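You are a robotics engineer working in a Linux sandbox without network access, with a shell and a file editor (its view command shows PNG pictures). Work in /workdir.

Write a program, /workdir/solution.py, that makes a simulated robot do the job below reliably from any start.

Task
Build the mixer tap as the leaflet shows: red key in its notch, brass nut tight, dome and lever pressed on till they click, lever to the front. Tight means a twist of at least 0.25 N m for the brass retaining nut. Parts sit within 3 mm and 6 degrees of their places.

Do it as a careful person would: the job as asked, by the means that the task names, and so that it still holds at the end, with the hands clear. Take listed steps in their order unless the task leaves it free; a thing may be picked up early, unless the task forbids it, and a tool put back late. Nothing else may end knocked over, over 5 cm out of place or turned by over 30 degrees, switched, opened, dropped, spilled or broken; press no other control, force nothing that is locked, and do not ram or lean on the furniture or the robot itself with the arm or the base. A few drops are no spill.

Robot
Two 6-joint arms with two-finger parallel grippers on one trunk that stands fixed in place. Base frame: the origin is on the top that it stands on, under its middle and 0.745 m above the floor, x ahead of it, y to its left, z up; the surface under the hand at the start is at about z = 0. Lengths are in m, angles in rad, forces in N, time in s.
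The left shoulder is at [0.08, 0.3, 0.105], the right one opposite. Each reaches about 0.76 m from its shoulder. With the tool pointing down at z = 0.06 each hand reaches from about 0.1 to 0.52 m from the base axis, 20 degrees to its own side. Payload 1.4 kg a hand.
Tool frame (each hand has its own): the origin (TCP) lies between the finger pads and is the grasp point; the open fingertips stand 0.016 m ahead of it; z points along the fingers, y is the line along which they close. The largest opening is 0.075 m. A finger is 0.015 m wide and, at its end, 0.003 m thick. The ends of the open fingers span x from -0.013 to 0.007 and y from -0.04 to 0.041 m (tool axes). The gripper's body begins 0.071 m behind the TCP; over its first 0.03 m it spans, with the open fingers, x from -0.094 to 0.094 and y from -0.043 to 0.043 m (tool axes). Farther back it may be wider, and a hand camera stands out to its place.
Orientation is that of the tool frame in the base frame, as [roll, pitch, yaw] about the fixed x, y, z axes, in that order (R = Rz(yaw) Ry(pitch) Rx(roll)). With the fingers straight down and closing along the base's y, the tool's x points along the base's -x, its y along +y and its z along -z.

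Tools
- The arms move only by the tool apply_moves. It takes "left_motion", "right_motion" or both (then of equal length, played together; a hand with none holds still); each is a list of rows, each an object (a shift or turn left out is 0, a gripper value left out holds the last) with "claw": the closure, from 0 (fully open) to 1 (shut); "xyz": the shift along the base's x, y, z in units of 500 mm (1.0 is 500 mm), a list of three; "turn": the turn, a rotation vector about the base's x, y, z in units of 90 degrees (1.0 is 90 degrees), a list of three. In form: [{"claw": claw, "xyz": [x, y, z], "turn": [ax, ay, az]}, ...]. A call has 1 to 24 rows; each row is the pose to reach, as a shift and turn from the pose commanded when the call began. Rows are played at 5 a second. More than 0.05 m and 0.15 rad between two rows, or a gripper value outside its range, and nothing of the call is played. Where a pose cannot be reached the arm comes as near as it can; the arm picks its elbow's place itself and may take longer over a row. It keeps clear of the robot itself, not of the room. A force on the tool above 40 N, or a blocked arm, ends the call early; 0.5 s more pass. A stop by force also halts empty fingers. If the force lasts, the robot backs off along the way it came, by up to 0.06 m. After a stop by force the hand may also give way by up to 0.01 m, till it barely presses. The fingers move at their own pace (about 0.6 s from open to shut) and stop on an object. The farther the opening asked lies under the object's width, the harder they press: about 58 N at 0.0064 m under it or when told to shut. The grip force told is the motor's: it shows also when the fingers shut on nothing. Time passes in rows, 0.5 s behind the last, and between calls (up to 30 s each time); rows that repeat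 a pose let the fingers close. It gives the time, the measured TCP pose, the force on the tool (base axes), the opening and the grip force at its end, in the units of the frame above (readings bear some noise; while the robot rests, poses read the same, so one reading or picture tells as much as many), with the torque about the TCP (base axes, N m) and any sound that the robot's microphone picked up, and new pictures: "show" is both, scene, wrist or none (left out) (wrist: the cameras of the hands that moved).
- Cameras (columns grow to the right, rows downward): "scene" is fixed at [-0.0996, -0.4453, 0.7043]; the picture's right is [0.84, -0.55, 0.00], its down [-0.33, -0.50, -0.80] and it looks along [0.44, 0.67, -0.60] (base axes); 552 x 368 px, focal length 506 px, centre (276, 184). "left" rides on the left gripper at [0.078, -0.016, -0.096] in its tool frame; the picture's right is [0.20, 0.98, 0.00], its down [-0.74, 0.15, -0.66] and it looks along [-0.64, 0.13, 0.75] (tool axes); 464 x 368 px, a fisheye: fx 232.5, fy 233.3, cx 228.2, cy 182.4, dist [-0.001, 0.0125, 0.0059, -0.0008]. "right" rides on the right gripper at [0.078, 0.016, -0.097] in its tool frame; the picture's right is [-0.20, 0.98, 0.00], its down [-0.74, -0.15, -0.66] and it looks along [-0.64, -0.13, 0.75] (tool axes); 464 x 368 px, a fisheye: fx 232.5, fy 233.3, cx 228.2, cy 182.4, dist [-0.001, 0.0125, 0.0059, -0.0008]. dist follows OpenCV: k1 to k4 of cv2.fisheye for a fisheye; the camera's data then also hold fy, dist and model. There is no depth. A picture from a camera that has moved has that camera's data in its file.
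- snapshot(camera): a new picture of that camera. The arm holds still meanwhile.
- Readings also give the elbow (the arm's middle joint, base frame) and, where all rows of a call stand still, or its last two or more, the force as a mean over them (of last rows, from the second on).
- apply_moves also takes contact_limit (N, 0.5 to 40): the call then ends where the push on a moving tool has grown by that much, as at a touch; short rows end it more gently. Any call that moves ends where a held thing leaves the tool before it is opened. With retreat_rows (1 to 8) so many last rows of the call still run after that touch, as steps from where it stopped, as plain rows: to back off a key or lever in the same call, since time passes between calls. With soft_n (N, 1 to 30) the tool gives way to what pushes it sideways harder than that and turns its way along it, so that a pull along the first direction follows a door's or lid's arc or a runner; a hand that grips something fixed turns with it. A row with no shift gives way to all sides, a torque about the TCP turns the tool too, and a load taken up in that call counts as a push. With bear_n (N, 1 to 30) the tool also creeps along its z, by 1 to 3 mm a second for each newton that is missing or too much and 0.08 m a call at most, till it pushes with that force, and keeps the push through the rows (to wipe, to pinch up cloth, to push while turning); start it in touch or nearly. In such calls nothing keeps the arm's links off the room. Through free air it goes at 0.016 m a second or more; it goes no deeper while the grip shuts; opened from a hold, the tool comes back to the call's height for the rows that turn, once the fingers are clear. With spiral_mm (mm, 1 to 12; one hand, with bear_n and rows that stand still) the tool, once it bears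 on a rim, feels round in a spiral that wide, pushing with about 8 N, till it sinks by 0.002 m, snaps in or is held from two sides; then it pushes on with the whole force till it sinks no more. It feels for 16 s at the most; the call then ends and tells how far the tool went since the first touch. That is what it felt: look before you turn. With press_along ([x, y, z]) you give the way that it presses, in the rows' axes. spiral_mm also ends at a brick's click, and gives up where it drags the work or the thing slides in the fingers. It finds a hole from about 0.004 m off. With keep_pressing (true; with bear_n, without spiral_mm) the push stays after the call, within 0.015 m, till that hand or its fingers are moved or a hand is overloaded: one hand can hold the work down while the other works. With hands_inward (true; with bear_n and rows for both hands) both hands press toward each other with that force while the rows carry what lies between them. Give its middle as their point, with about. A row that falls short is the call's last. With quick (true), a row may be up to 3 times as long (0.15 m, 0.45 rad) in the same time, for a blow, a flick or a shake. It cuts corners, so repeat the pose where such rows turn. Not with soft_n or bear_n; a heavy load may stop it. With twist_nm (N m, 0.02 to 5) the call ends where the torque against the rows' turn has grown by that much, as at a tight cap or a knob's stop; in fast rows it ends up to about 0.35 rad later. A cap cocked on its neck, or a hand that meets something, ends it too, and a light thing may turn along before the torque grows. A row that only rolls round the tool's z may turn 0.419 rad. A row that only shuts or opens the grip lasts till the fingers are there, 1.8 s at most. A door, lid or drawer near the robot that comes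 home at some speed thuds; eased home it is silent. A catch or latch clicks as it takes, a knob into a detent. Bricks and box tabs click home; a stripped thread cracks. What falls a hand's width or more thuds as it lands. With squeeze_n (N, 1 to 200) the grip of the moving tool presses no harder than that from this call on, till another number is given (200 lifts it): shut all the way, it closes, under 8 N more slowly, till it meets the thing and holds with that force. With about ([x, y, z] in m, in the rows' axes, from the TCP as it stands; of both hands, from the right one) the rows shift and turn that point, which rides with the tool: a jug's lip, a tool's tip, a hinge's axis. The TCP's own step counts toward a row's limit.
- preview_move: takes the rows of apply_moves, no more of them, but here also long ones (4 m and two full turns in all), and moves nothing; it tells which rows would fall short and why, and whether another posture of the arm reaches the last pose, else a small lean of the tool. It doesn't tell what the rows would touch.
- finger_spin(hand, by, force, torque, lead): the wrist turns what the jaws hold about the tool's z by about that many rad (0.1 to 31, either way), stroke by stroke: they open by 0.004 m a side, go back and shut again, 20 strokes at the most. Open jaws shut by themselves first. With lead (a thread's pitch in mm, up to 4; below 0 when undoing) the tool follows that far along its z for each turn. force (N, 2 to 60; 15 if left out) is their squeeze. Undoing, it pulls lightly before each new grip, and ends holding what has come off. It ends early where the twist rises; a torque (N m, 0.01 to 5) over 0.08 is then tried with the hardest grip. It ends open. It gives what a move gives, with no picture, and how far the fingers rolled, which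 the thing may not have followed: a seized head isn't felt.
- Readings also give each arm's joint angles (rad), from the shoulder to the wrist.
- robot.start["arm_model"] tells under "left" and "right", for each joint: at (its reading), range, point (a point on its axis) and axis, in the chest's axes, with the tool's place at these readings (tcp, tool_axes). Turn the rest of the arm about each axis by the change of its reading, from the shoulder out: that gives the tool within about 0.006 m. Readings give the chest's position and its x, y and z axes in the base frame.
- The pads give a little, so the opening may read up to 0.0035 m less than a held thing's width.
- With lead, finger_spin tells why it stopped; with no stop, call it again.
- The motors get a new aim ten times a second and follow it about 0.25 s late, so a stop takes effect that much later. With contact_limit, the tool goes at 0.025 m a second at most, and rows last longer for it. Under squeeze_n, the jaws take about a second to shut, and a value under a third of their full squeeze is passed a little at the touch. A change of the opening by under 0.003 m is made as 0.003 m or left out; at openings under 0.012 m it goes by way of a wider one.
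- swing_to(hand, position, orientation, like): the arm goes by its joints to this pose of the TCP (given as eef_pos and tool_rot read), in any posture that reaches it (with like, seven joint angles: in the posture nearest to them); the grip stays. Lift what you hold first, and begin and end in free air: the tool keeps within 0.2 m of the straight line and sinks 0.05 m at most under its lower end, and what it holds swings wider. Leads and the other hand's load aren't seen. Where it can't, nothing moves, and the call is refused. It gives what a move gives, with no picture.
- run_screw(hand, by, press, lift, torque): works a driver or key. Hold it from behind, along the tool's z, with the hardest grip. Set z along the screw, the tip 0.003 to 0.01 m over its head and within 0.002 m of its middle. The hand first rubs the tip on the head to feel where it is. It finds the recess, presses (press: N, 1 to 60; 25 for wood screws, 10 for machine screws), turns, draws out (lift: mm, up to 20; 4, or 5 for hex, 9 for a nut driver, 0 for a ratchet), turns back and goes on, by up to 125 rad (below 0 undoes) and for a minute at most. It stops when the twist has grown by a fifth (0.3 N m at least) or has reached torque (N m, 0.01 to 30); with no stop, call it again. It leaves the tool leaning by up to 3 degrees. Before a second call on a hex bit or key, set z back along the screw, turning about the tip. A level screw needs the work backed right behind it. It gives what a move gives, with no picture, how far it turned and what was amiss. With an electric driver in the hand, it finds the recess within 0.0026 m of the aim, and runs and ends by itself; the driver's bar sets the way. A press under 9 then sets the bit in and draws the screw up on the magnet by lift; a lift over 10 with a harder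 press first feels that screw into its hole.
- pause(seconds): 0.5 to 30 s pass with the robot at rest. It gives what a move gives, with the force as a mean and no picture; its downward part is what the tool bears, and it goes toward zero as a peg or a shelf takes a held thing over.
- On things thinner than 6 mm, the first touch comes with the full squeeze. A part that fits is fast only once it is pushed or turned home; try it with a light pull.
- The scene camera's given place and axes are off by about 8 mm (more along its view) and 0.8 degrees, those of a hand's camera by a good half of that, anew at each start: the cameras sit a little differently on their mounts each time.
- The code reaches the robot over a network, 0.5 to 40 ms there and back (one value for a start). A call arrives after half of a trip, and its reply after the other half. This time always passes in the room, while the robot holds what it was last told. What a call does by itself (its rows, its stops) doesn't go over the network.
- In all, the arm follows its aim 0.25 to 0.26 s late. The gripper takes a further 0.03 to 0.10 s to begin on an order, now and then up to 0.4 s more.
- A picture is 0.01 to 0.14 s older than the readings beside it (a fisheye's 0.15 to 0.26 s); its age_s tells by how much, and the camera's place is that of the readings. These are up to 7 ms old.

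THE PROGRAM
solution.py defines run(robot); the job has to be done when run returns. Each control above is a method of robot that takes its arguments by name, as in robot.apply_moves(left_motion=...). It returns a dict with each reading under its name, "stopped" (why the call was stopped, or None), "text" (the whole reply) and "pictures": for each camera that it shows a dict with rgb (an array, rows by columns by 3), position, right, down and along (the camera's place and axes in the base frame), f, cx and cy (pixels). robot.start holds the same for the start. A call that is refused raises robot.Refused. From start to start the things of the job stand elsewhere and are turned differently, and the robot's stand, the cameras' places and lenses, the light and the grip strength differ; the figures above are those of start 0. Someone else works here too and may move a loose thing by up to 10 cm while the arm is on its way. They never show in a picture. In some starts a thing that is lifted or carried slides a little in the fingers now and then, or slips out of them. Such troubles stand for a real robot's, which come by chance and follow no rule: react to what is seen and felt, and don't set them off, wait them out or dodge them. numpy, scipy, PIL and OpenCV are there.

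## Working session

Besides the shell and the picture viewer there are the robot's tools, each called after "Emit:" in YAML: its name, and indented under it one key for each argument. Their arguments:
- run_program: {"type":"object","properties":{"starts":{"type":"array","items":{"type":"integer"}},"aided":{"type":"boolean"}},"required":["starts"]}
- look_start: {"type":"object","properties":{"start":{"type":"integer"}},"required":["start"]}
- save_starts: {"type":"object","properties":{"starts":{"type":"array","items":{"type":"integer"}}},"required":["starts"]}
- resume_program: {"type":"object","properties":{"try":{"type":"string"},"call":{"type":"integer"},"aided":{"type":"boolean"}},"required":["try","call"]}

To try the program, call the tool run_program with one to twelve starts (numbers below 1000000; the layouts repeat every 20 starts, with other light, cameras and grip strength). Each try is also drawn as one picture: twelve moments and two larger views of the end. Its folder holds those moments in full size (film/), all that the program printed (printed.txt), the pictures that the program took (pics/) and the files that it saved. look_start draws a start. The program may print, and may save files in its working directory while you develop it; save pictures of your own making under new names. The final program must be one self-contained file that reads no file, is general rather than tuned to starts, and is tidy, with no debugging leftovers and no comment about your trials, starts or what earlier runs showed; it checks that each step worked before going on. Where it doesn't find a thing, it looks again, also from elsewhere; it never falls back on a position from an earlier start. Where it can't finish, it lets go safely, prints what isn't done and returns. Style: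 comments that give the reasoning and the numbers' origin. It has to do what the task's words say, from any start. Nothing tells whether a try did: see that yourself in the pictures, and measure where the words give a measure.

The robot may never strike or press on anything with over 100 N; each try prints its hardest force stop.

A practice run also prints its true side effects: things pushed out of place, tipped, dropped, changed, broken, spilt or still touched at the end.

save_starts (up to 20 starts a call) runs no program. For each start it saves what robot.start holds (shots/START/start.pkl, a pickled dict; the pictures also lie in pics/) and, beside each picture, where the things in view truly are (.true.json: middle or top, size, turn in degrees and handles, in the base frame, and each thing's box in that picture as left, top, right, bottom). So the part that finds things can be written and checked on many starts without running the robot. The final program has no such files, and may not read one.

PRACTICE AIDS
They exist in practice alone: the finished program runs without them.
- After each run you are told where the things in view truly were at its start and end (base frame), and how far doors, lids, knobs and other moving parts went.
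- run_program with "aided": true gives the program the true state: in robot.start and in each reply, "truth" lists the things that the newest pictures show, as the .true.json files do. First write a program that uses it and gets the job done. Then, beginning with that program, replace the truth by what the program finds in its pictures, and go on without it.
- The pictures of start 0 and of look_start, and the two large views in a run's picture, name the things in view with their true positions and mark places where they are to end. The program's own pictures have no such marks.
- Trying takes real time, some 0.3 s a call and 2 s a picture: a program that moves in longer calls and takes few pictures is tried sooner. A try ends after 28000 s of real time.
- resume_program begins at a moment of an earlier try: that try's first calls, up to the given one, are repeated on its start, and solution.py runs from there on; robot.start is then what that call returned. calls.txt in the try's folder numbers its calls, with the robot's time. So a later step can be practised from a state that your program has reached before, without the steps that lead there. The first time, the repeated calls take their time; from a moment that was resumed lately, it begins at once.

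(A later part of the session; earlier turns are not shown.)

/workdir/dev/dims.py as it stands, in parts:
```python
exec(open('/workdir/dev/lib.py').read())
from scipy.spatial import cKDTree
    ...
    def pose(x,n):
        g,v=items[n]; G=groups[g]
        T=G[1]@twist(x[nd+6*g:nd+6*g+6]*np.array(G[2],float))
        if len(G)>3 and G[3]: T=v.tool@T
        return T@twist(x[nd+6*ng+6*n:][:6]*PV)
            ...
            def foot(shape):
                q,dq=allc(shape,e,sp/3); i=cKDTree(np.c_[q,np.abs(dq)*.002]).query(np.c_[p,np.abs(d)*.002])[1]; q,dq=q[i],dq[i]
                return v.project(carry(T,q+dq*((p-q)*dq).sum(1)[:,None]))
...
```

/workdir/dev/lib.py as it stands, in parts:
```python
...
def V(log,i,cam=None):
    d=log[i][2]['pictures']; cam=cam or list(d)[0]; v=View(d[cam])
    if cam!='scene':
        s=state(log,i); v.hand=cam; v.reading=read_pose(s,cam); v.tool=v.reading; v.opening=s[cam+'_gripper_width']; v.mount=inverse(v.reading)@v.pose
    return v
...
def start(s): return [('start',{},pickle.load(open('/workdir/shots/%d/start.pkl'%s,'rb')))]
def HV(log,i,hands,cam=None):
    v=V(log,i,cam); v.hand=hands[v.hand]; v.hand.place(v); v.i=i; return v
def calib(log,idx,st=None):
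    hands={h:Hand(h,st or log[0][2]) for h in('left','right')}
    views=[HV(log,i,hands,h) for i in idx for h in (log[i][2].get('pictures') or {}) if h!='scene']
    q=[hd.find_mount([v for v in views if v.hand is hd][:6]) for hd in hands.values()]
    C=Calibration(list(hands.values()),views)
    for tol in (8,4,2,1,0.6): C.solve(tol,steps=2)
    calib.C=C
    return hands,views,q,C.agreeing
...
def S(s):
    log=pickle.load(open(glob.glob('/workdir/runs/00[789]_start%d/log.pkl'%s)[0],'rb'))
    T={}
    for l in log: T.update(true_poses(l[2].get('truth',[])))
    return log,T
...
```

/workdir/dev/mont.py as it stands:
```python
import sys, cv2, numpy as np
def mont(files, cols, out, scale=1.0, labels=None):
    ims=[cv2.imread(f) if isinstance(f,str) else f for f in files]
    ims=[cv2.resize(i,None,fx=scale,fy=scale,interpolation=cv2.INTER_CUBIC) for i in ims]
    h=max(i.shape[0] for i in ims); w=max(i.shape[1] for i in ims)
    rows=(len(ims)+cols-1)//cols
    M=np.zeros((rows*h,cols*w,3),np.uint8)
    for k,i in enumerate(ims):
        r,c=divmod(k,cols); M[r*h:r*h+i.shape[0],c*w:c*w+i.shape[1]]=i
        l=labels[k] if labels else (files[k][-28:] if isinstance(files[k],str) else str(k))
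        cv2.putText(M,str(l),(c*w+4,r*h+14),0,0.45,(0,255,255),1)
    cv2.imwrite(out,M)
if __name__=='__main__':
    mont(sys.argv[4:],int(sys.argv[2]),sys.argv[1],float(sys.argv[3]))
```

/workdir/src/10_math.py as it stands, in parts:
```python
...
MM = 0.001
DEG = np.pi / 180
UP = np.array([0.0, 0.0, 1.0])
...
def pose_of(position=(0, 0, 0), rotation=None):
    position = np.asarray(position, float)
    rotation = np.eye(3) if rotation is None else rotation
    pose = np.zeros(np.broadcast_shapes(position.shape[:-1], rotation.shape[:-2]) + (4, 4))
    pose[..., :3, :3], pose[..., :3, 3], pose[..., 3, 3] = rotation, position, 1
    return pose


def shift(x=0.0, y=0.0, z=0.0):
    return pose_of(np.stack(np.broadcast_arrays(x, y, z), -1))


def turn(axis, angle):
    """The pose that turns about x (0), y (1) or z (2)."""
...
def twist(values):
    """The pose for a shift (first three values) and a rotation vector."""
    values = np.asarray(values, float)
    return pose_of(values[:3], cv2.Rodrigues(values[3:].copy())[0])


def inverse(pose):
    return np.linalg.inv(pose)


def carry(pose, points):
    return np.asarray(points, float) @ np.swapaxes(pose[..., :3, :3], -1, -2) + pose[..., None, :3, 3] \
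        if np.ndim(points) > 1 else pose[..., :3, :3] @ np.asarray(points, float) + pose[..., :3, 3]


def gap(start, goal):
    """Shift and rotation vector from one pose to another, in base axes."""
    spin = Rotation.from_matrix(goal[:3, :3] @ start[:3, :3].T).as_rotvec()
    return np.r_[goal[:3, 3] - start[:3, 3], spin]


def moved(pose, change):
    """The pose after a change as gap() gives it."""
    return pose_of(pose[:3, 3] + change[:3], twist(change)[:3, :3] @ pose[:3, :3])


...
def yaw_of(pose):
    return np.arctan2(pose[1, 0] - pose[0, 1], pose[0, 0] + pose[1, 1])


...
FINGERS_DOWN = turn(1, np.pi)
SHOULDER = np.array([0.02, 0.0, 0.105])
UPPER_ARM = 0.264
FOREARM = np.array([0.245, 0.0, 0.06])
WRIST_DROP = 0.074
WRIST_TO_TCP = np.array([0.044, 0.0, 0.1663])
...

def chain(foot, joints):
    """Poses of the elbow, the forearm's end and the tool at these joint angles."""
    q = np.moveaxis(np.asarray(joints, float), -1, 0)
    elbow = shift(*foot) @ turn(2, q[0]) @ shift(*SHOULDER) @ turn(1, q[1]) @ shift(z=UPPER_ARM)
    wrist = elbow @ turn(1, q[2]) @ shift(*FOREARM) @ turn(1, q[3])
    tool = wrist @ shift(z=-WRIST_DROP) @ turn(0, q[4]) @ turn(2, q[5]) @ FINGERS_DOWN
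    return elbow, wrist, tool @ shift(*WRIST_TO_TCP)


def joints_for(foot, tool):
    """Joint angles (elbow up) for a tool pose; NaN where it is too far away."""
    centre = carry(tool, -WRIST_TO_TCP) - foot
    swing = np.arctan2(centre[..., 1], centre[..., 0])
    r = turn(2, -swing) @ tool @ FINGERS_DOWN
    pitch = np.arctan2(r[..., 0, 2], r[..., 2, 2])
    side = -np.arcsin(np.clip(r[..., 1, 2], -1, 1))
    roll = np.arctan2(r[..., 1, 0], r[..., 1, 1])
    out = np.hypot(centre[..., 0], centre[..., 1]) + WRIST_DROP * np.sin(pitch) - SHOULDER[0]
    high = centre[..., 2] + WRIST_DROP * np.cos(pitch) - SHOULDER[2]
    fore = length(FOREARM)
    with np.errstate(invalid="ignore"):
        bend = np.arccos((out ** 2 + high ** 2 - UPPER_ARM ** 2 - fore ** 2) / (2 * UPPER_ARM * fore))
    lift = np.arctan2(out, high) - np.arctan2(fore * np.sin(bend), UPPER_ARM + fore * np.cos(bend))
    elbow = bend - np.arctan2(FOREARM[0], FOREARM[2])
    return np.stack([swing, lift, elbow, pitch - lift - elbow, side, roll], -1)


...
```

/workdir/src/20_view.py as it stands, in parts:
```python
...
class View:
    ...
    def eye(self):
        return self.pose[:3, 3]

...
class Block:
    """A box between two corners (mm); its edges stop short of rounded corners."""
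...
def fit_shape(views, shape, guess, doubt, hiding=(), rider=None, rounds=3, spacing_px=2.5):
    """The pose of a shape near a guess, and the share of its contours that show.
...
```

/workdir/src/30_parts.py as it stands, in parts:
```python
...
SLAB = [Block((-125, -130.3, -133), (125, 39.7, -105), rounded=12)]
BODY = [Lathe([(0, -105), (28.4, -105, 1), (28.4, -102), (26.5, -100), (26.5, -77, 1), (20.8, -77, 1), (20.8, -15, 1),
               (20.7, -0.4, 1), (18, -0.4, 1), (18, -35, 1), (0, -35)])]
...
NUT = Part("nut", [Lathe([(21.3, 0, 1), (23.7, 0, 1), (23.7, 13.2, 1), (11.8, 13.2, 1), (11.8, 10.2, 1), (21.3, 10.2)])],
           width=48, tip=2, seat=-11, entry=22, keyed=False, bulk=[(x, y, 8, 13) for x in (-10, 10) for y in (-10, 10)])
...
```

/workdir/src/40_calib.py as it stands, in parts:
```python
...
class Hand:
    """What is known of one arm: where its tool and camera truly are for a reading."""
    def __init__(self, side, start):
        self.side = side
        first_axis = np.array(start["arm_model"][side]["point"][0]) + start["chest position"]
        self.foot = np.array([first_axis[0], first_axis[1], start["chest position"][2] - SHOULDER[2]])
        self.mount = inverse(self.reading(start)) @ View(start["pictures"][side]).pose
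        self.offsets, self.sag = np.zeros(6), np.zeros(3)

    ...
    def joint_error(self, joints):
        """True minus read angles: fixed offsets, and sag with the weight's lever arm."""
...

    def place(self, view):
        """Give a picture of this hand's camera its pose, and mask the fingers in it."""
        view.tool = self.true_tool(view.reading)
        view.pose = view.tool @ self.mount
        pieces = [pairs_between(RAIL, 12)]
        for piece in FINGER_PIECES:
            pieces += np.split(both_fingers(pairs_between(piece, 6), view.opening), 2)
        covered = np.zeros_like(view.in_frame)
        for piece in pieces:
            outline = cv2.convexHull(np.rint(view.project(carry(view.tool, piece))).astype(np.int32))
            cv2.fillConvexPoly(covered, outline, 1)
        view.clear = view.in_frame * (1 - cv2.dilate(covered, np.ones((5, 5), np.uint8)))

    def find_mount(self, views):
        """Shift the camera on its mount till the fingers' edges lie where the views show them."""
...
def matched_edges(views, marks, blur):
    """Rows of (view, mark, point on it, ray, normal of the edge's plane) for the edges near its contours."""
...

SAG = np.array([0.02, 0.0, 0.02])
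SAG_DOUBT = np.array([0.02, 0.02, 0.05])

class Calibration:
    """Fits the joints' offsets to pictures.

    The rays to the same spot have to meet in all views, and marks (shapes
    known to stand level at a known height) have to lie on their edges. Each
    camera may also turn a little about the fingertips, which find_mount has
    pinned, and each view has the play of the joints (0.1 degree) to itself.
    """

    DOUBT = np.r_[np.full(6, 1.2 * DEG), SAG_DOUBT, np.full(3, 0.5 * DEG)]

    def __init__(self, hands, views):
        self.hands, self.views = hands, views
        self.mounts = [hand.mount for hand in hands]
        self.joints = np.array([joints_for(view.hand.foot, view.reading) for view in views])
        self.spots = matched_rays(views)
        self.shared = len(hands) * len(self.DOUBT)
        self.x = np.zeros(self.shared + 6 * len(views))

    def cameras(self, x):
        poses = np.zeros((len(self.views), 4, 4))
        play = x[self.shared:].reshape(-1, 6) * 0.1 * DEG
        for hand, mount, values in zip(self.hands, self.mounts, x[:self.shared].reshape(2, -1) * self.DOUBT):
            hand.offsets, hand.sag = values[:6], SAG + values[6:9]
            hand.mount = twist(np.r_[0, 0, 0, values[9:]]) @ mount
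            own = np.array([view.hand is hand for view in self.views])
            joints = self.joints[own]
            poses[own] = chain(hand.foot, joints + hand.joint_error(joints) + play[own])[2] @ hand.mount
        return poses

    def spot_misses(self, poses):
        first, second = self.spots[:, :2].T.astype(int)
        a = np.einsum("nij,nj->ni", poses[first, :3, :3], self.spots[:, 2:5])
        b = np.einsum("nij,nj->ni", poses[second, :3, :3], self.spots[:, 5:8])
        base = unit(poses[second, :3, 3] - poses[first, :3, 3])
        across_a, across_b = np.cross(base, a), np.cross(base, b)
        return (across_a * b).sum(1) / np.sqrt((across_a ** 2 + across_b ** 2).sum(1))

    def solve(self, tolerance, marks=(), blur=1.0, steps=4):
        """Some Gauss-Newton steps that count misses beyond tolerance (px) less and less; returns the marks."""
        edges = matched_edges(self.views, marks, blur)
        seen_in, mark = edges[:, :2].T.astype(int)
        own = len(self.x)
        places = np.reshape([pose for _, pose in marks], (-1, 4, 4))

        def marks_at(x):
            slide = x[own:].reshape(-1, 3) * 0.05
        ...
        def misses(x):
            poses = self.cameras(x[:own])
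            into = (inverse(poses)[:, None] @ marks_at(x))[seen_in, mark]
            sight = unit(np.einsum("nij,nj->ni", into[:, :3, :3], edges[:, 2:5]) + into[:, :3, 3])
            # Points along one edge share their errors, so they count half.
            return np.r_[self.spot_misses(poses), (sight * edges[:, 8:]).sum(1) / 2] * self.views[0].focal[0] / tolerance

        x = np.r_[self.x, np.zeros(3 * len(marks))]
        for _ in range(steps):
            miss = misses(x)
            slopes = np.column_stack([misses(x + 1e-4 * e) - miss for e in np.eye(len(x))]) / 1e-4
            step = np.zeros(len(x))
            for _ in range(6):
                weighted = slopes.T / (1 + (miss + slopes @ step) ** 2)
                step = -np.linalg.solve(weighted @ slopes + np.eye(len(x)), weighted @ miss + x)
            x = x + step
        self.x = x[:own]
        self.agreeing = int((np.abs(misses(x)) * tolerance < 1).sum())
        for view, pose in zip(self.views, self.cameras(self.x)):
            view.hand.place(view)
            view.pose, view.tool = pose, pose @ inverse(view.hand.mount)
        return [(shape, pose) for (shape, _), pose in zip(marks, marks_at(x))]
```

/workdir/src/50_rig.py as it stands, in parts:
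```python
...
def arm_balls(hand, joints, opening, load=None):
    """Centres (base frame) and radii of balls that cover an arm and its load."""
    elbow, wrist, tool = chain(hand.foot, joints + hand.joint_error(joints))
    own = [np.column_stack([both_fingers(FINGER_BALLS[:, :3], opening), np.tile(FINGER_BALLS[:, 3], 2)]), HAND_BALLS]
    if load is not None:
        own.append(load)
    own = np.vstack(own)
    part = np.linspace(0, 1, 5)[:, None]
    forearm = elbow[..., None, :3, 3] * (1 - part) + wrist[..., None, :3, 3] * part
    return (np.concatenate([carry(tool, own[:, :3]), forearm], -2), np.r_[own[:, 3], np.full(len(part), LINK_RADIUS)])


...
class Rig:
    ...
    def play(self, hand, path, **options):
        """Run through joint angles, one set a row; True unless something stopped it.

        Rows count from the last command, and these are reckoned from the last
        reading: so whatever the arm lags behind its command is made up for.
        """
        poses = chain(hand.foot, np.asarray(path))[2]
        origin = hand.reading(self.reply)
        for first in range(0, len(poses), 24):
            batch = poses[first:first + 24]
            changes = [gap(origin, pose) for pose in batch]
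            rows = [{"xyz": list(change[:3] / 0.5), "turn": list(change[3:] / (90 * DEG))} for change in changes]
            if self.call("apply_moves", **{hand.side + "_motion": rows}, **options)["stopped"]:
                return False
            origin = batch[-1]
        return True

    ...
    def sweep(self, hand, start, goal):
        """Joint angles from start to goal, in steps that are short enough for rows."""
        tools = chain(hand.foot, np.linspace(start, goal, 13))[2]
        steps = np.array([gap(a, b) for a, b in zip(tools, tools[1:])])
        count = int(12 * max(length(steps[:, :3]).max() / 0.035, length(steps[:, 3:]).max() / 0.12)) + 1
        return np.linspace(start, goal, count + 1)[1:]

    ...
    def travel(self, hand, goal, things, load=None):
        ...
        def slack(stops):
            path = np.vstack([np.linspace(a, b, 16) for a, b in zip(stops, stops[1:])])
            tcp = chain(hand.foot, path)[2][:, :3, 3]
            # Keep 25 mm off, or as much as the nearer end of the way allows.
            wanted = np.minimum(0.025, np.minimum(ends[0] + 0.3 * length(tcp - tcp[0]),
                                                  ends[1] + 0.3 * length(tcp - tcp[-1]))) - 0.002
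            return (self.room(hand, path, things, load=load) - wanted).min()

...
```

```bash
cd /workdir; cat > /tmp/a.py <<'E'
src=open('src/40_calib.py').read()
exec(open('dev/lib.py').read())
exec(src[src.index('class Calibration'):].replace('* 0.1 * DEG','* 0.5 * DEG').replace('* 0.05\n','* np.array([.0003,.0003,.002])\n'))
BOARD=[Block((-420,-155,-9),(420,155,0))]
import sys
prev={**pickle.load(open('/tmp/cal0.pkl','rb')),**pickle.load(open('/tmp/cal1.pkl','rb'))}
out={}
for s in range(int(sys.argv[1]),20,2):
    log,T=S(s)
    hands={h:Hand(h,log[0][2]) for h in('left','right')}
    views=[HV(log,i,hands,h) for i,l in enumerate(log) for h in (l[2].get('pictures') or {}) if h!='scene']
    for hd in hands.values(): hd.find_mount([v for v in views if v.hand is hd][:6])
    C=Calibration(list(hands.values()),views); C.x=prev[s][0].copy(); C.x[24:]/=5
    C.solve(1,steps=0)
    marks=[(SLAB+BODY,prev[s][1]),(BOARD,prev[s][2])]
    goal=[T['tap'],T['board']]
    for k in range(12):
        f=min(1,(k+1)/8)
        edges=matched_edges(views,marks,1.5)
        nm=[(sh,moved(p0,gap(p0,g)*f)) for (sh,_),p0,g in zip(marks,prev[s][1:],goal)]
        me=matched_edges; matched_edges=lambda *a:edges
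        marks=C.solve(2 if k<9 else .7,nm,steps=2); matched_edges=me
    err=np.array([joints_for(v.hand.foot,v.tool)-joints_for(v.hand.foot,v.reading) for v in views])
    out[s]=(C.joints,err,[v.hand.side for v in views],[v.i for v in views])
    print(s,C.agreeing,np.degrees(C.x[24:].reshape(-1,6).std(0)*.5*DEG).round(2),flush=True)
pickle.dump(out,open('/tmp/err%s.pkl'%sys.argv[1],'wb'))
E
export OMP_NUM_THREADS=1 OPENBLAS_NUM_THREADS=1; python3 /tmp/a.py 0 > /tmp/o0 2>&1 & python3 /tmp/a.py 1 > /tmp/o1 2>&1; wait; cat /tmp/o0 /tmp/o1
cat > /tmp/b.py <<'E'
exec(open('dev/lib.py').read())
E={**pickle.load(open('/tmp/err0.pkl','rb')),**pickle.load(open('/tmp/err1.pkl','rb'))}
for side in('left','right'):
    A=np.array([np.degrees(e[1][np.array(e[2])==side]) for s,e in E.items() if s not in(0,4)]); Q=E[1][0][np.array(E[1][2])==side]
    print(side,'q'); print(Q.round(2)); print('mean over starts'); print(A.mean(0).round(2)); print('std of start means',A.mean(1).std(0).round(2))
    R=A-A.mean(0); R=R-R.mean(1,keepdims=True); print('resid std',R.std((0,1)).round(2))
    for j in range(6):
        u,sv,vt=np.linalg.svd(R[:,:,j],full_matrices=False); print(' j',j,(sv/np.sqrt(len(R)*7)).round(2)[:4],vt[0].round(2),'corr q %.2f'%np.corrcoef(vt[0],Q[:,j])[0,1])
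E
python3 /tmp/b.py
```

```text
0 1645 [0.4  0.22 0.21 0.21 0.26 0.25]
2 1577 [0.62 0.25 0.41 0.16 0.34 0.73]
4 1379 [0.52 0.21 0.27 0.24 0.57 0.66]
6 1778 [0.42 0.21 0.29 0.21 0.65 0.65]
8 1929 [0.32 0.14 0.15 0.22 0.45 0.31]
10 1635 [0.29 0.23 0.21 0.25 0.38 0.36]
12 1932 [0.48 0.23 0.35 0.2  0.56 0.39]
14 1768 [0.5  0.18 0.17 0.26 0.46 0.4 ]
16 1780 [0.76 0.22 0.48 0.35 0.56 0.8 ]
18 1917 [0.48 0.22 0.24 0.19 0.62 0.54]
1 1817 [0.48 0.15 0.26 0.22 0.52 0.47]
3 1821 [0.46 0.28 0.28 0.26 0.41 0.38]
5 1771 [0.38 0.17 0.3  0.19 0.27 0.37]
7 1806 [0.43 0.07 0.17 0.16 0.51 0.67]
9 1636 [0.29 0.2  0.22 0.15 0.47 0.35]
11 1661 [0.3  0.2  0.19 0.25 0.58 0.45]
13 1701 [0.52 0.19 0.37 0.15 0.42 0.59]
15 1793 [0.46 0.26 0.24 0.2  0.51 0.32]
17 1879 [0.44 0.2  0.36 0.18 0.32 0.72]
19 1823 [0.82 0.25 0.43 0.24 0.65 1.04]
left q
[[-0.01  0.45 -0.23 -0.18 -0.    0.01]
 [-0.87  0.08 -0.21 -0.18  0.29  0.61]
 [-0.32  0.21 -0.19 -0.58 -1.18  1.27]
 [-0.11  0.55 -0.72 -0.32 -0.96  1.68]
 [-0.01 -0.15 -0.85 -0.19 -1.06  1.31]
 [ 0.35 -0.16 -0.24 -0.21  0.25  1.64]
 [ 0.69 -0.03 -0.14 -0.14 -0.28 -1.69]]
mean over starts
[[-0.1  -0.25  0.45 -0.51  0.12 -0.4 ]
 [-0.07 -0.29  0.65 -0.21  0.44 -0.91]
 [-0.49 -0.21  0.6  -0.46  0.75 -0.5 ]
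 [-0.41 -0.36  0.62 -0.5   0.01 -0.73]
 [-0.1  -0.08  0.4  -0.57 -0.03 -0.06]
 [-0.46 -0.39  0.41 -0.32 -0.43 -0.4 ]
 [ 0.21 -0.34  0.53 -0.46 -0.19  0.16]]
std of start means [0.75 1.3  1.02 1.79 1.53 1.5 ]
resid std [0.5  0.21 0.33 0.21 0.27 0.52]
 j 0 [0.46 0.15 0.08 0.05] [ 0.15 -0.79 -0.15  0.08 -0.02  0.21  0.52] corr q 0.96
 j 1 [0.15 0.09 0.08 0.07] [ 0.07  0.34 -0.39 -0.02  0.69 -0.23 -0.44] corr q -0.13
 j 2 [0.29 0.1  0.09 0.05] [ 0.49 -0.33  0.01  0.65 -0.2  -0.3  -0.32] corr q -0.32
 j 3 [0.15 0.09 0.07 0.06] [ 0.24  0.23 -0.54 -0.51 -0.07  0.58  0.06] corr q 0.71
 j 4 [0.18 0.14 0.1  0.08] [ 0.16 -0.35  0.3   0.44  0.35 -0.32 -0.58] corr q -0.75
 j 5 [0.49 0.1  0.1  0.08] [-0.09  0.88  0.06 -0.23 -0.15 -0.11 -0.36] corr q 0.16
right q
[[ 0.01  0.47 -0.29 -0.14  0.01 -0.  ]
 [ 0.88  0.08 -0.22 -0.17 -0.29 -0.61]
 [ 0.32  0.22 -0.19 -0.57  1.18 -1.26]
 [ 0.11  0.56 -0.74 -0.3   0.96 -1.67]
 [-0.   -0.15 -0.86 -0.18  1.07 -1.3 ]
 [-0.34 -0.15 -0.25 -0.21 -0.25 -1.66]
 [-0.69 -0.05 -0.12 -0.15  0.28  1.7 ]]
mean over starts
[[ 0.26 -0.63  0.73 -0.79 -0.31  0.23]
 [ 0.34 -0.67  1.02 -0.59 -0.76  0.75]
 [ 0.56 -0.69  0.84 -0.64 -1.28  0.61]
 [ 0.31 -0.64  0.89 -0.82 -0.18  0.74]
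 [-0.09 -0.75  0.64 -0.73 -0.15  0.05]
 [ 0.48 -0.78  0.7  -0.74  0.27  0.46]
 [-0.05 -0.77  0.71 -0.62 -0.16 -0.03]]
std of start means [0.64 1.26 1.12 1.7  1.07 1.84]
resid std [0.35 0.17 0.22 0.19 0.25 0.4 ]
 j 0 [0.29 0.14 0.08 0.08] [-0.14  0.87  0.02 -0.2  -0.08 -0.04 -0.42] corr q 0.87
 j 1 [0.1  0.08 0.07 0.06] [ 0.25 -0.23 -0.62 -0.08  0.45 -0.25  0.48] corr q -0.19
 j 2 [0.18 0.08 0.06 0.05] [-0.31  0.11 -0.11 -0.72  0.3   0.28  0.44] corr q 0.32
 j 3 [0.12 0.09 0.08 0.06] [ 0.19  0.36 -0.62 -0.31 -0.32  0.43  0.26] corr q 0.75
 j 4 [0.18 0.11 0.09 0.08] [-0.09 -0.05  0.88 -0.27 -0.01 -0.38 -0.07] corr q 0.54
 j 5 [0.33 0.13 0.12 0.1 ] [ 0.06 -0.86 -0.16  0.21  0.27  0.2   0.28] corr q 0.06
```

```bash
cd /workdir; cat > /tmp/a.py <<'E'
src=open('src/40_calib.py').read()
exec(open('dev/lib.py').read())
exec(src[src.index('class Calibration'):].replace('* 0.05\n','* np.array([.0003,.0003,.002])\n'))
BOARD=[Block((-420,-155,-9),(420,155,0))]
import sys
EX=np.r_[[.008]*3,[.5*DEG]*2,[.004]*6,[.003]*6]
Calibration.DOUBT=np.r_[np.full(6, 1.5 * DEG), [.03,.03,.08], np.full(3, 0.5 * DEG),EX]
def cameras(self,x):
    poses = np.zeros((len(self.views), 4, 4))
    play = x[self.shared:].reshape(-1, 6) * 0.1 * DEG
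    for hand, mount, values in zip(self.hands, self.mounts, x[:self.shared].reshape(2, -1) * self.DOUBT):
        hand.offsets, hand.sag = values[:6], SAG + values[6:9]
        hand.mount = twist(np.r_[values[23:26]*0, values[9:12]]) @ mount
        own = np.array([view.hand is hand for view in self.views])
        joints = self.joints[own]
        poses[own] = shift(*hand.foot)@twist(np.r_[values[12:17],0])@chain(np.zeros(3), joints*(1+values[17:23]) + hand.joint_error(joints) + play[own])[2] @shift(*values[23:26])@ hand.mount
    return poses
Calibration.cameras=cameras
prev={**pickle.load(open('/tmp/cal0.pkl','rb')),**pickle.load(open('/tmp/cal1.pkl','rb'))}
out={}
for s in range(int(sys.argv[1]),20,2):
    log,T=S(s)
    hands={h:Hand(h,log[0][2]) for h in('left','right')}
    views=[HV(log,i,hands,h) for i,l in enumerate(log) for h in (l[2].get('pictures') or {}) if h!='scene']
    for hd in hands.values(): hd.find_mount([v for v in views if v.hand is hd][:6])
    C=Calibration(list(hands.values()),views); p=prev[s][0]; n=len(C.DOUBT)
    sc=np.r_[[1.2/1.5]*6,2/3,2/3,5/8,1,1,1]
    C.x[:12]=p[:12]*sc; C.x[n:n+12]=p[12:24]*sc; C.x[2*n:]=p[24:]
    C.solve(1,steps=0)
    marks=[(SLAB+BODY,prev[s][1]),(BOARD,prev[s][2])]
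    goal=[T['tap'],T['board']]
    for k in range(12):
        f=min(1,(k+1)/8)
        edges=matched_edges(views,marks,1.5)
        nm=[(sh,moved(p0,gap(p0,g)*f)) for (sh,_),p0,g in zip(marks,prev[s][1:],goal)]
        me=matched_edges; matched_edges=lambda *a:edges
        marks=C.solve(2 if k<9 else .6,nm,steps=2); matched_edges=me
    out[s]=C.x[:2*n].reshape(2,-1)*C.DOUBT
    print(s,C.agreeing,np.degrees(C.x[2*n:].reshape(-1,6).std(0)*.1*DEG).round(2),(out[s][:,12:15]*1000).round(0).ravel(),flush=True)
pickle.dump(out,open('/tmp/par%s.pkl'%sys.argv[1],'wb'))
E
export OMP_NUM_THREADS=1 OPENBLAS_NUM_THREADS=1; python3 /tmp/a.py 0 > /tmp/o0 2>&1 & python3 /tmp/a.py 1 > /tmp/o1 2>&1; wait; cat /tmp/o0 /tmp/o1
cat > /tmp/b.py <<'E'
exec(open('dev/lib.py').read())
E={**pickle.load(open('/tmp/par0.pkl','rb')),**pickle.load(open('/tmp/par1.pkl','rb'))}
A=np.array(list(E.values()))
for nm,sl,k in(('off',slice(0,6),57.3),('sag-SAG',slice(6,9),1),('mount',slice(9,12),57.3),('foot',slice(12,15),1000),('tilt',slice(15,17),57.3),('gain',slice(17,23),1000),('tcp',slice(23,26),1000)):
    print(nm,'mean',(A[:,0,sl].mean(0)*k).round(3),(A[:,1,sl].mean(0)*k).round(3),'\n   std',(A[:,:,sl].std(0).mean(0)*k).round(3))
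E
python3 /tmp/b.py
```

```text
0 1633 [0.06 0.05 0.05 0.07 0.08 0.07] [-4. -0. -1. -5. -1.  2.]
2 1597 [0.07 0.05 0.04 0.05 0.1  0.08] [20.  0. -1. -2. -1.  1.]
4 1380 [0.05 0.03 0.03 0.05 0.11 0.1 ] [18.  4.  1. 16.  3.  2.]
6 1787 [0.07 0.08 0.04 0.04 0.13 0.08] [15.  3.  1.  8.  1. -2.]
8 1922 [0.1  0.04 0.04 0.06 0.1  0.06] [ 5. -1.  4. -1. -3. -1.]
10 1607 [0.04 0.03 0.03 0.04 0.05 0.04] [ 3.  5.  5. 10.  4. -2.]
12 1929 [0.07 0.04 0.03 0.05 0.1  0.08] [ 6.  2.  3. -7. -2.  4.]
14 1768 [0.07 0.06 0.05 0.04 0.09 0.07] [ 4. -2.  2. -5.  2. -2.]
16 1783 [0.11 0.09 0.07 0.06 0.17 0.11] [-14.  -5.   1.  23.   1.  -2.]
18 1879 [0.11 0.08 0.06 0.06 0.16 0.11] [-5. -1.  3.  7. -3. -3.]
1 1818 [0.08 0.05 0.04 0.03 0.09 0.12] [-2.  1.  2. 11. -3.  0.]
3 1800 [0.08 0.08 0.06 0.05 0.1  0.16] [-2. -1.  7.  3.  1.  0.]
5 1756 [0.07 0.04 0.04 0.05 0.06 0.08] [-6.  3.  3. -5. -8.  2.]
7 1788 [0.07 0.07 0.04 0.03 0.13 0.1 ] [14.  1.  3.  7. -4.  2.]
9 1635 [0.06 0.05 0.05 0.05 0.07 0.07] [ 4.  1.  7. 14.  2. -0.]
11 1700 [0.06 0.05 0.03 0.05 0.1  0.09] [ 1. -3.  1. 13. -7.  0.]
13 1722 [0.06 0.03 0.03 0.05 0.09 0.05] [15.  2. -2. -5. -3.  0.]
15 1784 [0.08 0.04 0.04 0.06 0.11 0.14] [-2.  1.  3.  6. -2.  4.]
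17 1878 [0.07 0.06 0.05 0.06 0.08 0.12] [-11.   2.   1.  15.   0.   1.]
19 1832 [0.13 0.08 0.06 0.06 0.12 0.09] [29.  2.  3.  0. -0. -1.]
off mean [-0.307 -0.345  1.071 -0.621  0.115 -0.18 ] [ 0.627 -0.504  1.137 -0.689 -0.63   0.008] 
   std [0.492 0.668 0.682 2.043 1.25  1.818]
sag-SAG mean [0.004 0.005 0.042] [0.004 0.006 0.009] 
   std [0.016 0.013 0.043]
mount mean [ 0.016  0.154 -0.007] [-0.088  0.124  0.006] 
   std [0.256 0.342 0.208]
foot mean [4.453 0.668 2.253] [ 5.088 -1.097  0.229] 
   std [9.562 2.659 2.043]
tilt mean [-0.054 -1.093] [ 0.223 -1.179] 
   std [0.151 0.395]
gain mean [ 0.504  0.541 -0.466  0.942 -8.069 -3.85 ] [ 0.162 -0.014 -0.149  1.013 -8.003 -4.607] 
   std [2.043 1.124 2.533 1.325 3.339 1.998]
tcp mean [-0.014  1.266  2.881] [-0.156 -0.332  1.444] 
   std [1.178 1.013 1.586]
```

```bash
cd /workdir; cat > /tmp/b.py <<'E'
exec(open('dev/lib.py').read())
E={**pickle.load(open('/tmp/par0.pkl','rb')),**pickle.load(open('/tmp/par1.pkl','rb'))}
st=start(1)[0][2]
rows=[];F=[]
for s in range(20):
  for k,side in enumerate(('left','right')):
    H=Hand(side,st); v=E[s][k]; H.offsets=v[:6]; H.sag=SAG+v[6:9]
    o=[]
    for p in([.4,.3,.11],[.3,.3,.03],[.35,.1,.1],[.35,.5,.1]):
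        T=shift(p[0],p[1]*(1-2*k),p[2])@FINGERS_DOWN; q=joints_for(H.foot,T)
        Tt=shift(*H.foot)@twist(np.r_[v[12:17],0])@chain(np.zeros(3),q*(1+v[17:23])+H.joint_error(q))[2]@shift(*v[23:26])
        o.append(gap(T,Tt)*np.repeat([1000,57.3],3))
    rows.append(o); F.append(np.r_[v[12:15]*1000,np.degrees(v[:6]),np.degrees(v[16])])
rows=np.array(rows);F=np.array(F)
print('mean',rows.mean(0).round(1)); print('std',rows.std(0).round(1))
print(np.corrcoef(F.T).round(2)[[0,1,2,9]])
print(np.c_[F,rows[:,0]].round(1)[[4,5,8,9,32,33,38,39,10,11]])
print(json.dumps(st['arm_model']['left'])[:900])
for s in range(0,20,3): print(start(s)[0][2]['chest position'],np.array(start(s)[0][2]['chest axes']).ravel())
E
python3 /tmp/b.py
```

```text
mean [[ 0.7  0.4  0.7 -0.2 -0.5  0.1]
 [ 0.5  0.2 -0.1 -0.2 -0.7  0.1]
 [-0.   0.3 -0.1 -0.1 -0.8  0.1]
 [ 2.1  0.4 -0.7 -0.2 -0.4  0.1]]
std [[1.8 1.1 1.1 1.2 2.3 2. ]
 [1.9 1.8 1.  1.2 2.2 2. ]
 [2.1 5.1 1.2 1.6 2.1 2. ]
 [2.9 5.2 1.4 1.6 2.  1.9]]
[[ 1.    0.34 -0.21  0.03 -0.31  0.45  0.91 -0.19  0.   -0.12]
 [ 0.34  1.    0.01 -0.2  -0.02  0.15  0.35 -0.35  0.37  0.13]
 [-0.21  0.01  1.   -0.43  0.1   0.36 -0.37  0.3  -0.02 -0.06]
 [-0.12  0.13 -0.06  0.02 -0.28 -0.28  0.09 -0.07  0.25  1.  ]]
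[[ 20.4   0.2  -1.1  -0.3  -1.    1.1   3.4   1.1   1.4  -0.5   1.    1.3  -0.8   1.2   3.8   1.1]
 [ -2.   -1.2   1.2   0.7  -0.7   1.1  -2.2  -0.9   0.1  -0.6   0.4   0.6   1.   -0.7  -1.9   0.8]
 [ 18.4   4.4   1.2  -1.    0.1   2.    1.1   0.5   1.5  -1.1   4.9  -1.3   2.1   0.6   1.7   0.5]
 [ 15.7   3.4   1.7   0.5   0.5   1.3   1.7  -1.3  -0.3  -1.4  -1.    1.1   1.1  -0.9   2.7   0.3]
 [-14.   -5.5   1.1  -1.1   0.2  -0.1  -3.6   2.9  -2.7  -1.1   0.2   0.9   0.4   2.6  -4.2  -3.7]
 [ 22.7   1.4  -1.8   1.1  -2.2   2.    2.8  -2.1  -0.9  -1.1   3.2  -1.1   2.1  -1.8   2.5   0.2]
 [ 29.    2.3   2.7  -0.7  -1.7   1.5   3.9  -0.1   0.6  -1.1   0.1   0.4  -0.   -0.3   4.7  -0.1]
 [  0.4  -0.5  -1.5   0.7   0.5   0.8  -0.9  -0.2   1.7  -1.4  -1.    1.6   0.1   0.1  -1.4   2.3]
 [ -6.2   3.2   3.5   0.5  -0.2   0.9  -2.4  -2.2  -0.3  -0.6  -0.8   0.3  -0.8  -2.2  -1.9   0.2]
 [ -5.4  -7.6   1.7   0.5  -0.4   0.2  -1.6   0.9  -0.4  -0.7   1.4  -1.7  -0.5   1.1  -2.3   0.1]]
{"at": [0.00838, 0.4489, 0.0, 1.33832, 1.38492, 1.56713, 0.00716], "range": [[-2.58309, 3.01942], [-1.53589, 2.05949], [0.0, 0.0], [0.03491, 3.05433], [-1.53589, 1.53589], [0.03491, 3.10669], [-2.05949, 2.05949]], "point": [[0.06, 0.3, -0.0409], [0.08, 0.2998, 0.0], [0.08, 0.2998, 0.0], [0.1946, 0.2988, 0.2379], [0.4467, 0.2967, 0.2438], [0.4839, 0.2964, 0.1687], [0.4434, 0.2966, 0.1346]], "axis": [[0.0, 0.0, -1.0], [0.0085, 1.0, 0.0], [0.0, 0.0, 0.0], [0.0085, 1.0, 0.0], [0.0085, 1.0, 0.0], [0.9995, -0.0084, -0.0307], [0.0307, 0.0034, 0.9995]], "slides": [false, false, false, false, false, false, false], "tcp": [0.3954, 0.2962, 0.005], "tool_axes": [[-0.9995, 0.0013, 0.0307], [0.0012, 1.0, -0.0035], [-0.0307, -0.0034, -0.9995]]}
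[-0.0001, -0.0, 0.1049] [1. 0. 0. 0. 1. 0. 0. 0. 1.]
[-0.0, 0.0002, 0.105] [1. 0. 0. 0. 1. 0. 0. 0. 1.]
[0.0, -0.0001, 0.1051] [1. 0. 0. 0. 1. 0. 0. 0. 1.]
[-0.0002, 0.0, 0.1049] [1. 0. 0. 0. 1. 0. 0. 0. 1.]
[0.0001, 0.0, 0.105] [1. 0. 0. 0. 1. 0. 0. 0. 1.]
[0.0001, 0.0001, 0.105] [1. 0. 0. 0. 1. 0. 0. 0. 1.]
[-0.0, -0.0001, 0.105] [1. 0. 0. 0. 1. 0. 0. 0. 1.]
```

```bash
cd /workdir; python3 - <<'E'
s=open('src/10_math.py').read()
old=s[s.index('def chain('):s.index('def joints_for(')]
new='''def links(foot, joints):
    """Poses of the five joints from the shoulder on, and of the tool, at these angles."""
    q = np.moveaxis(np.asarray(joints, float), -1, 0)
    shoulder = shift(*foot) @ turn(2, q[0]) @ shift(*SHOULDER) @ turn(1, q[1])
    elbow = shoulder @ shift(z=UPPER_ARM) @ turn(1, q[2])
    pitch = elbow @ shift(*FOREARM) @ turn(1, q[3])
    side = pitch @ shift(z=-WRIST_DROP) @ turn(0, q[4])
    roll = side @ turn(2, q[5])
    return shoulder, elbow, pitch, side, roll, roll @ FINGERS_DOWN @ shift(*WRIST_TO_TCP)


def tool_at(foot, joints):
    return links(foot, joints)[-1]


def weight_torques(joints):
    """Roughly what the arm's weight loads each joint with (N m): 7 N each at elbow, wrist and hand."""
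    frames = links(np.zeros(3), joints)
    weights = [frames[1][..., :3, 3], frames[2][..., :3, 3], carry(frames[5], (-0.02, 0, -0.11))]
    torques = np.zeros(np.shape(joints))
    for k, axis in enumerate((1, 1, 1, 0, 2)):
        for centre in weights[min(k, 2):]:
            torques[..., k + 1] += 7 * (np.cross(UP, centre - frames[k][..., :3, 3]) * frames[k][..., :3, axis]).sum(-1)
    return torques


'''
s=s.replace(old,new)
open('src/10_math.py','w').write(s)

s=open('src/40_calib.py').read()
old=s[s.index('        self.offsets, self.sag = np.zeros(6), np.zeros(3)'):s.index('    def place(self, view):')]
new='''        self.offsets, self.give, self.base = np.zeros(6), np.zeros(6), np.eye(4)

    def reading(self, reply):
        rotation = Rotation.from_euler("xyz", reply[self.side + "_tool_rot"]).as_matrix()
        return pose_of(reply[self.side + "_eef_pos"], rotation)

    def joint_error(self, joints):
        """True minus read angles: fixed offsets, and sag under the arm's weight."""
        return self.offsets + self.give * weight_torques(joints)

    def true_links(self, joints):
        return [self.base @ frame for frame in links(self.foot, joints + self.joint_error(joints))]

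    def true_tool(self, reading):
        return self.true_links(joints_for(self.foot, reading))[-1]

    def joints_to_reach(self, tool):
        """The joint readings at which the tool truly has this pose."""
        joints = joints_for(self.foot, inverse(self.base) @ tool)
        return joints - self.joint_error(joints - self.joint_error(joints))

'''
s=s.replace(old,new)
old=s[s.index('SAG = np.array'):s.index('class Calibration')]
s=s.replace(old,'''GIVE = np.array([0, 0.003, 0.003, 0.005, 0.008, 0.008])


''')
old=s[s.index('    DOUBT = np.r_'):s.index('    def __init__(self, hands, views)')]
s=s.replace(old,'''    DOUBT = np.r_[np.full(6, 2 * DEG), [0, .003, .003, .01, .01, .03], np.full(3, 0.4 * DEG), np.full(3, 15 * MM), np.array([1.5, 1.5, 0]) * DEG]

''')
old=s[s.index('            hand.offsets, hand.sag = values'):s.index('            own = np.array([view.hand')]
s=s.replace(old,'''            hand.offsets, hand.give = values[:6], GIVE + values[6:12]
            hand.mount = twist(np.r_[0, 0, 0, values[12:15]]) @ mount
            hand.base = shift(*hand.foot) @ twist(values[15:]) @ shift(*-hand.foot)
''')
old=s[s.index('            joints = self.joints[own]'):s.index('        return poses\n')]
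s=s.replace(old,'''            poses[own] = hand.true_links(self.joints[own] + play[own])[-1] @ hand.mount
''')
s=s.replace('''            return np.r_[self.spot_misses(poses), (sight * edges[:, 8:]).sum(1) / 2] * self.views[0].focal[0] / tolerance
''','''            seen = np.r_[self.spot_misses(poses), (sight * edges[:, 8:]).sum(1) / 2] * self.views[0].focal[0]
            return np.r_[seen / tolerance, self.tip_misses()]
''')
s=s.replace('''    def solve(self''','''    def tip_misses(self):
        """Over the board, the fingertips lie only some millimetres from their reading."""
        return np.concatenate([(hand.true_links(USUAL)[-1] - tool_at(hand.foot, USUAL))[:, :3, 3] / TIP_DOUBT
                               for hand in self.hands]).ravel()

    def solve(self''')
s=s.replace('''                weighted = slopes.T / (1 + (miss + slopes @ step) ** 2)
''','''                weighted = slopes.T / (1 + doubtful * (miss + slopes @ step) ** 2)
''')
s=s.replace('''        for _ in range(steps):
            miss = misses(x)
''','''        doubtful = np.arange(len(misses(x))) < len(self.spots) + len(edges)
        for _ in range(steps):
            miss = misses(x)
''')
s=s.replace('''class Calibration''','''USUAL = joints_for(np.zeros(3), shift([0.24, 0.34, 0.3, 0.3], [0, 0, -0.15, 0.15], [0.04, 0.11, 0.08, 0.08]) @ FINGERS_DOWN)
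TIP_DOUBT = np.array([4, 5, 3]) * MM


class Calibration''')
open('src/40_calib.py','w').write(s)
s=open('src/50_rig.py').read()
s=s.replace('elbow, wrist, tool = chain(hand.foot, joints + hand.joint_error(joints))','_, elbow, wrist, _, _, tool = hand.true_links(joints)')
s=s.replace('chain(hand.foot, np.asarray(path))[2]','tool_at(hand.foot, np.asarray(path))').replace('chain(hand.foot, np.linspace(start, goal, 13))[2]','tool_at(hand.foot, np.linspace(start, goal, 13))').replace('chain(hand.foot, path)[2]','tool_at(hand.foot, path)')
open('src/50_rig.py','w').write(s)
E
grep -n "chain(" src/*; cat > /tmp/a.py <<'E'
exec(open('dev/lib.py').read())
BOARD=[Block((-420,-155,-9),(420,155,0))]
import sys
out={}
for s in range(int(sys.argv[1]),20,2):
    log,T=S(s); t0=time.time()
    hands,views,q,n=calib(log,[i for i,l in enumerate(log) if l[2].get('pictures')]); C=calib.C
    marks=[]
    for sh,k,d in((SLAB+BODY,'tap',[.005,.005,.003,.01,.01,.02]),(BOARD,'board',[.005,.005,.003,.005,.01,.01]),(NUT.shape,'nut',[.005,.005,.003,0,0,0])):
        p,sup=fit_shape(views,sh,T[k],d,spacing_px=8 if k=='board' else 3)
        marks.append((sh,p))
    e0=[gap(T[k],m[1])*np.repeat([1000,57.3],3) for k,m in zip(('tap','board','nut'),marks)]
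    marks=[(sh,shift(p[0,3],p[1,3],T[k][2,3])@turn(2,yaw_of(p))) for k,(sh,p) in zip(('tap','board','nut'),marks)]
    t1=time.time()
    for blur in (3,2,1.2,1): marks=C.solve(max(0.6,blur/2),marks,blur,steps=1)
    e=[gap(T[k],m[1])*np.repeat([1000,57.3],3) for k,m in zip(('tap','board','nut'),marks)]
    out[s]=(C.x[:C.shared].reshape(2,-1)*C.DOUBT,e0,e,C.x[C.shared:].std()*.1,n,C.agreeing,t1-t0,time.time()-t1)
pickle.dump(out,open('/tmp/cal%s.pkl'%sys.argv[1],'wb'))
E
cat > /tmp/b.py <<'E'
exec(open('dev/lib.py').read())
E={**pickle.load(open('/tmp/cal0.pkl','rb')),**pickle.load(open('/tmp/cal1.pkl','rb'))}
A=np.array([e[0] for e in E.values()])
for nm,sl,k in(('off',slice(0,6),57.3),('give-GIVE',slice(6,12),1000),('mount',slice(12,15),57.3),('foot',slice(15,18),1000),('tilt',slice(18,20),57.3)):
    print(nm,'mean',(A[:,0,sl].mean(0)*k).round(1),(A[:,1,sl].mean(0)*k).round(1),' std',(A[:,:,sl].std(0).mean(0)*k).round(2))
for j in(1,2):
    B=np.array([e[j] for e in E.values()])
    for k in range(3): print(j,k,'mean',B[:,k].mean(0).round(1),'std',B[:,k].std(0).round(1),'max',np.abs(B[:,k]).max(0).round(1))
print(np.mean([e[3:] for e in E.values()],0))
E
export OMP_NUM_THREADS=1 OPENBLAS_NUM_THREADS=1; python3 /tmp/a.py 0 > /tmp/o0 2>&1 & python3 /tmp/a.py 1 > /tmp/o1 2>&1; wait; tail -n 5 /tmp/o0 /tmp/o1; python3 /tmp/b.py
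```

```text
==> /tmp/o0 <==

==> /tmp/o1 <==
off mean [-0.4  0.   1.2 -0.7  0.1 -0.6] [ 0.6 -0.3  1.  -0.6 -0.6  0.2]  std [0.45 0.69 0.76 2.26 1.27 1.9 ]
give-GIVE mean [ 0.  -2.6 -2.2 -0.5  5.4 -4.9] [ 0.  -2.3 -1.8 -5.  10.8  1.8]  std [ 0.    0.87  2.11  6.9   8.21 20.17]
mount mean [ 0.   0.  -0.4] [-0.   0.   0.1]  std [0.25 0.3  0.29]
foot mean [4.7 1.5 0. ] [ 4.4 -0.9 -1.7]  std [8.88 2.3  2.59]
tilt mean [ 0.  -1.1] [ 0.2 -1.2]  std [0.17 0.47]
1 0 mean [-0.1 -0.4  1.2  0.1  0.9 -0.2] std [1.4 0.9 1.3 0.2 0.3 0.5] max [2.8 1.9 4.2 0.4 1.5 1.6]
1 1 mean [-3.3  0.6 -0.5  0.   0.4 -0. ] std [1.6 1.3 0.9 0.2 0.1 0.3] max [6.7 3.1 2.8 0.4 0.6 0.9]
1 2 mean [-1.7 -0.3 -0.7  0.   0.   0. ] std [1.5 0.9 1.5 0.  0.  0. ] max [4.6 1.8 3.3 0.  0.  0. ]
2 0 mean [-0.6 -0.4  0.   0.   0.  -0.1] std [1.2 0.6 0.  0.  0.  0.5] max [3.3 1.4 0.  0.  0.  0.9]
2 1 mean [-1.3 -0.   0.   0.   0.  -0.1] std [0.9 0.7 0.  0.  0.  0.2] max [3.2 1.4 0.  0.  0.  0.7]
2 2 mean [-0.6 -1.3  0.   0.   0.   0. ] std [0.9 0.4 0.  0.  0.  0. ] max [2.2 2.4 0.  0.  0.  0. ]
[   0.0922  681.2    1861.65      6.7912    2.3661]
```

```bash
cd /workdir; python3 - <<'E'
s=open('src/40_calib.py').read()
old=s[s.index('GIVE = np.array'):s.index('USUAL =')]
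s=s.replace(old,'''# What is sought of an arm, as (usual value, scatter): the six joints' offsets,
# their give (rad per N m), the camera's turn, and the shift and tilt of the foot.
UNKNOWNS = np.array([(0, 0.7 * DEG), (-0.2 * DEG, 0.9 * DEG), (1.1 * DEG, 0.9 * DEG), (-0.7 * DEG, 2.4 * DEG), (0, 1.5 * DEG), (0, 2 * DEG),
                     (0, 0), (0.0003, 0.0007), (0.0007, 0.002), (0.002, 0.007), (0.018, 0.008), (0.008, 0.02)]
                    + [(0, 0.35 * DEG)] * 3 + [(4.5 * MM, 12 * MM), (0, 4 * MM), (-1 * MM, 4 * MM), (0, 0.3 * DEG), (-1.3 * DEG, 0.5 * DEG), (0, 0)])
''')
old=s[s.index('    DOUBT = np.r_'):s.index('    def __init__(self, hands, views)')]
s=s.replace(old,'')
s=s.replace('len(self.DOUBT)','len(UNKNOWNS)').replace('x[:self.shared].reshape(2, -1) * self.DOUBT','UNKNOWNS[:, 0] + x[:self.shared].reshape(2, -1) * UNKNOWNS[:, 1]').replace('GIVE + values[6:12]','values[6:12]')
open('src/40_calib.py','w').write(s)
E
sed -i 's/\*C.DOUBT/*UNKNOWNS[:,1]/' /tmp/a.py
export OMP_NUM_THREADS=1 OPENBLAS_NUM_THREADS=1; python3 /tmp/a.py 0 > /tmp/o0 2>&1 & python3 /tmp/a.py 1 > /tmp/o1 2>&1; wait; tail -n 5 /tmp/o0 /tmp/o1; python3 /tmp/b.py
```

```text
==> /tmp/o0 <==

==> /tmp/o1 <==
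off mean [-0.4  0.2  0.3  0.   0.1 -0.5] [ 0.6 -0.1  0.2 -0.1 -0.6  0.2]  std [0.4  0.55 0.47 2.25 1.26 1.91]
give-GIVE mean [ 0.   0.  -0.5  1.7  0.3 -3.4] [ 0.   0.2 -0.1 -1.9  3.8 -0.8]  std [ 0.    0.36  1.52  4.89  6.65 14.69]
mount mean [ 0.   0.1 -0.3] [-0.   0.1  0.1]  std [0.25 0.31 0.23]
foot mean [0.7 1.2 0.5] [ 0.1 -0.8 -0.4]  std [8.81 1.88 2.  ]
tilt mean [0.  0.1] [0.1 0.1]  std [0.14 0.38]
1 0 mean [-0.6 -0.3  0.6 -0.   0.  -0.1] std [1.5 0.7 1.  0.2 0.4 0.5] max [3.9 1.4 2.6 0.4 0.8 1.1]
1 1 mean [-0.7  0.6 -0.3 -0.  -0.  -0.1] std [1.5 1.2 0.6 0.2 0.2 0.3] max [4.4 3.3 1.3 0.5 0.5 1. ]
1 2 mean [-0.5 -0.7  0.4  0.   0.   0. ] std [1.4 1.5 1.1 0.  0.  0. ] max [4.1 6.4 2.7 0.  0.  0. ]
2 0 mean [-0.4 -0.4  0.   0.   0.  -0.1] std [1.3 0.7 0.  0.  0.  0.5] max [2.7 1.6 0.  0.  0.  0.9]
2 1 mean [-0.9  0.   0.   0.   0.  -0.1] std [1.1 0.9 0.  0.  0.  0.2] max [2.9 2.  0.  0.  0.  0.8]
2 2 mean [-0.4 -1.3  0.   0.   0.   0. ] std [1.1 0.8 0.  0.  0.  0. ] max [3.5 3.6 0.  0.  0.  0. ]
[   0.0932  681.25   1859.65      5.4404    2.0011]
```

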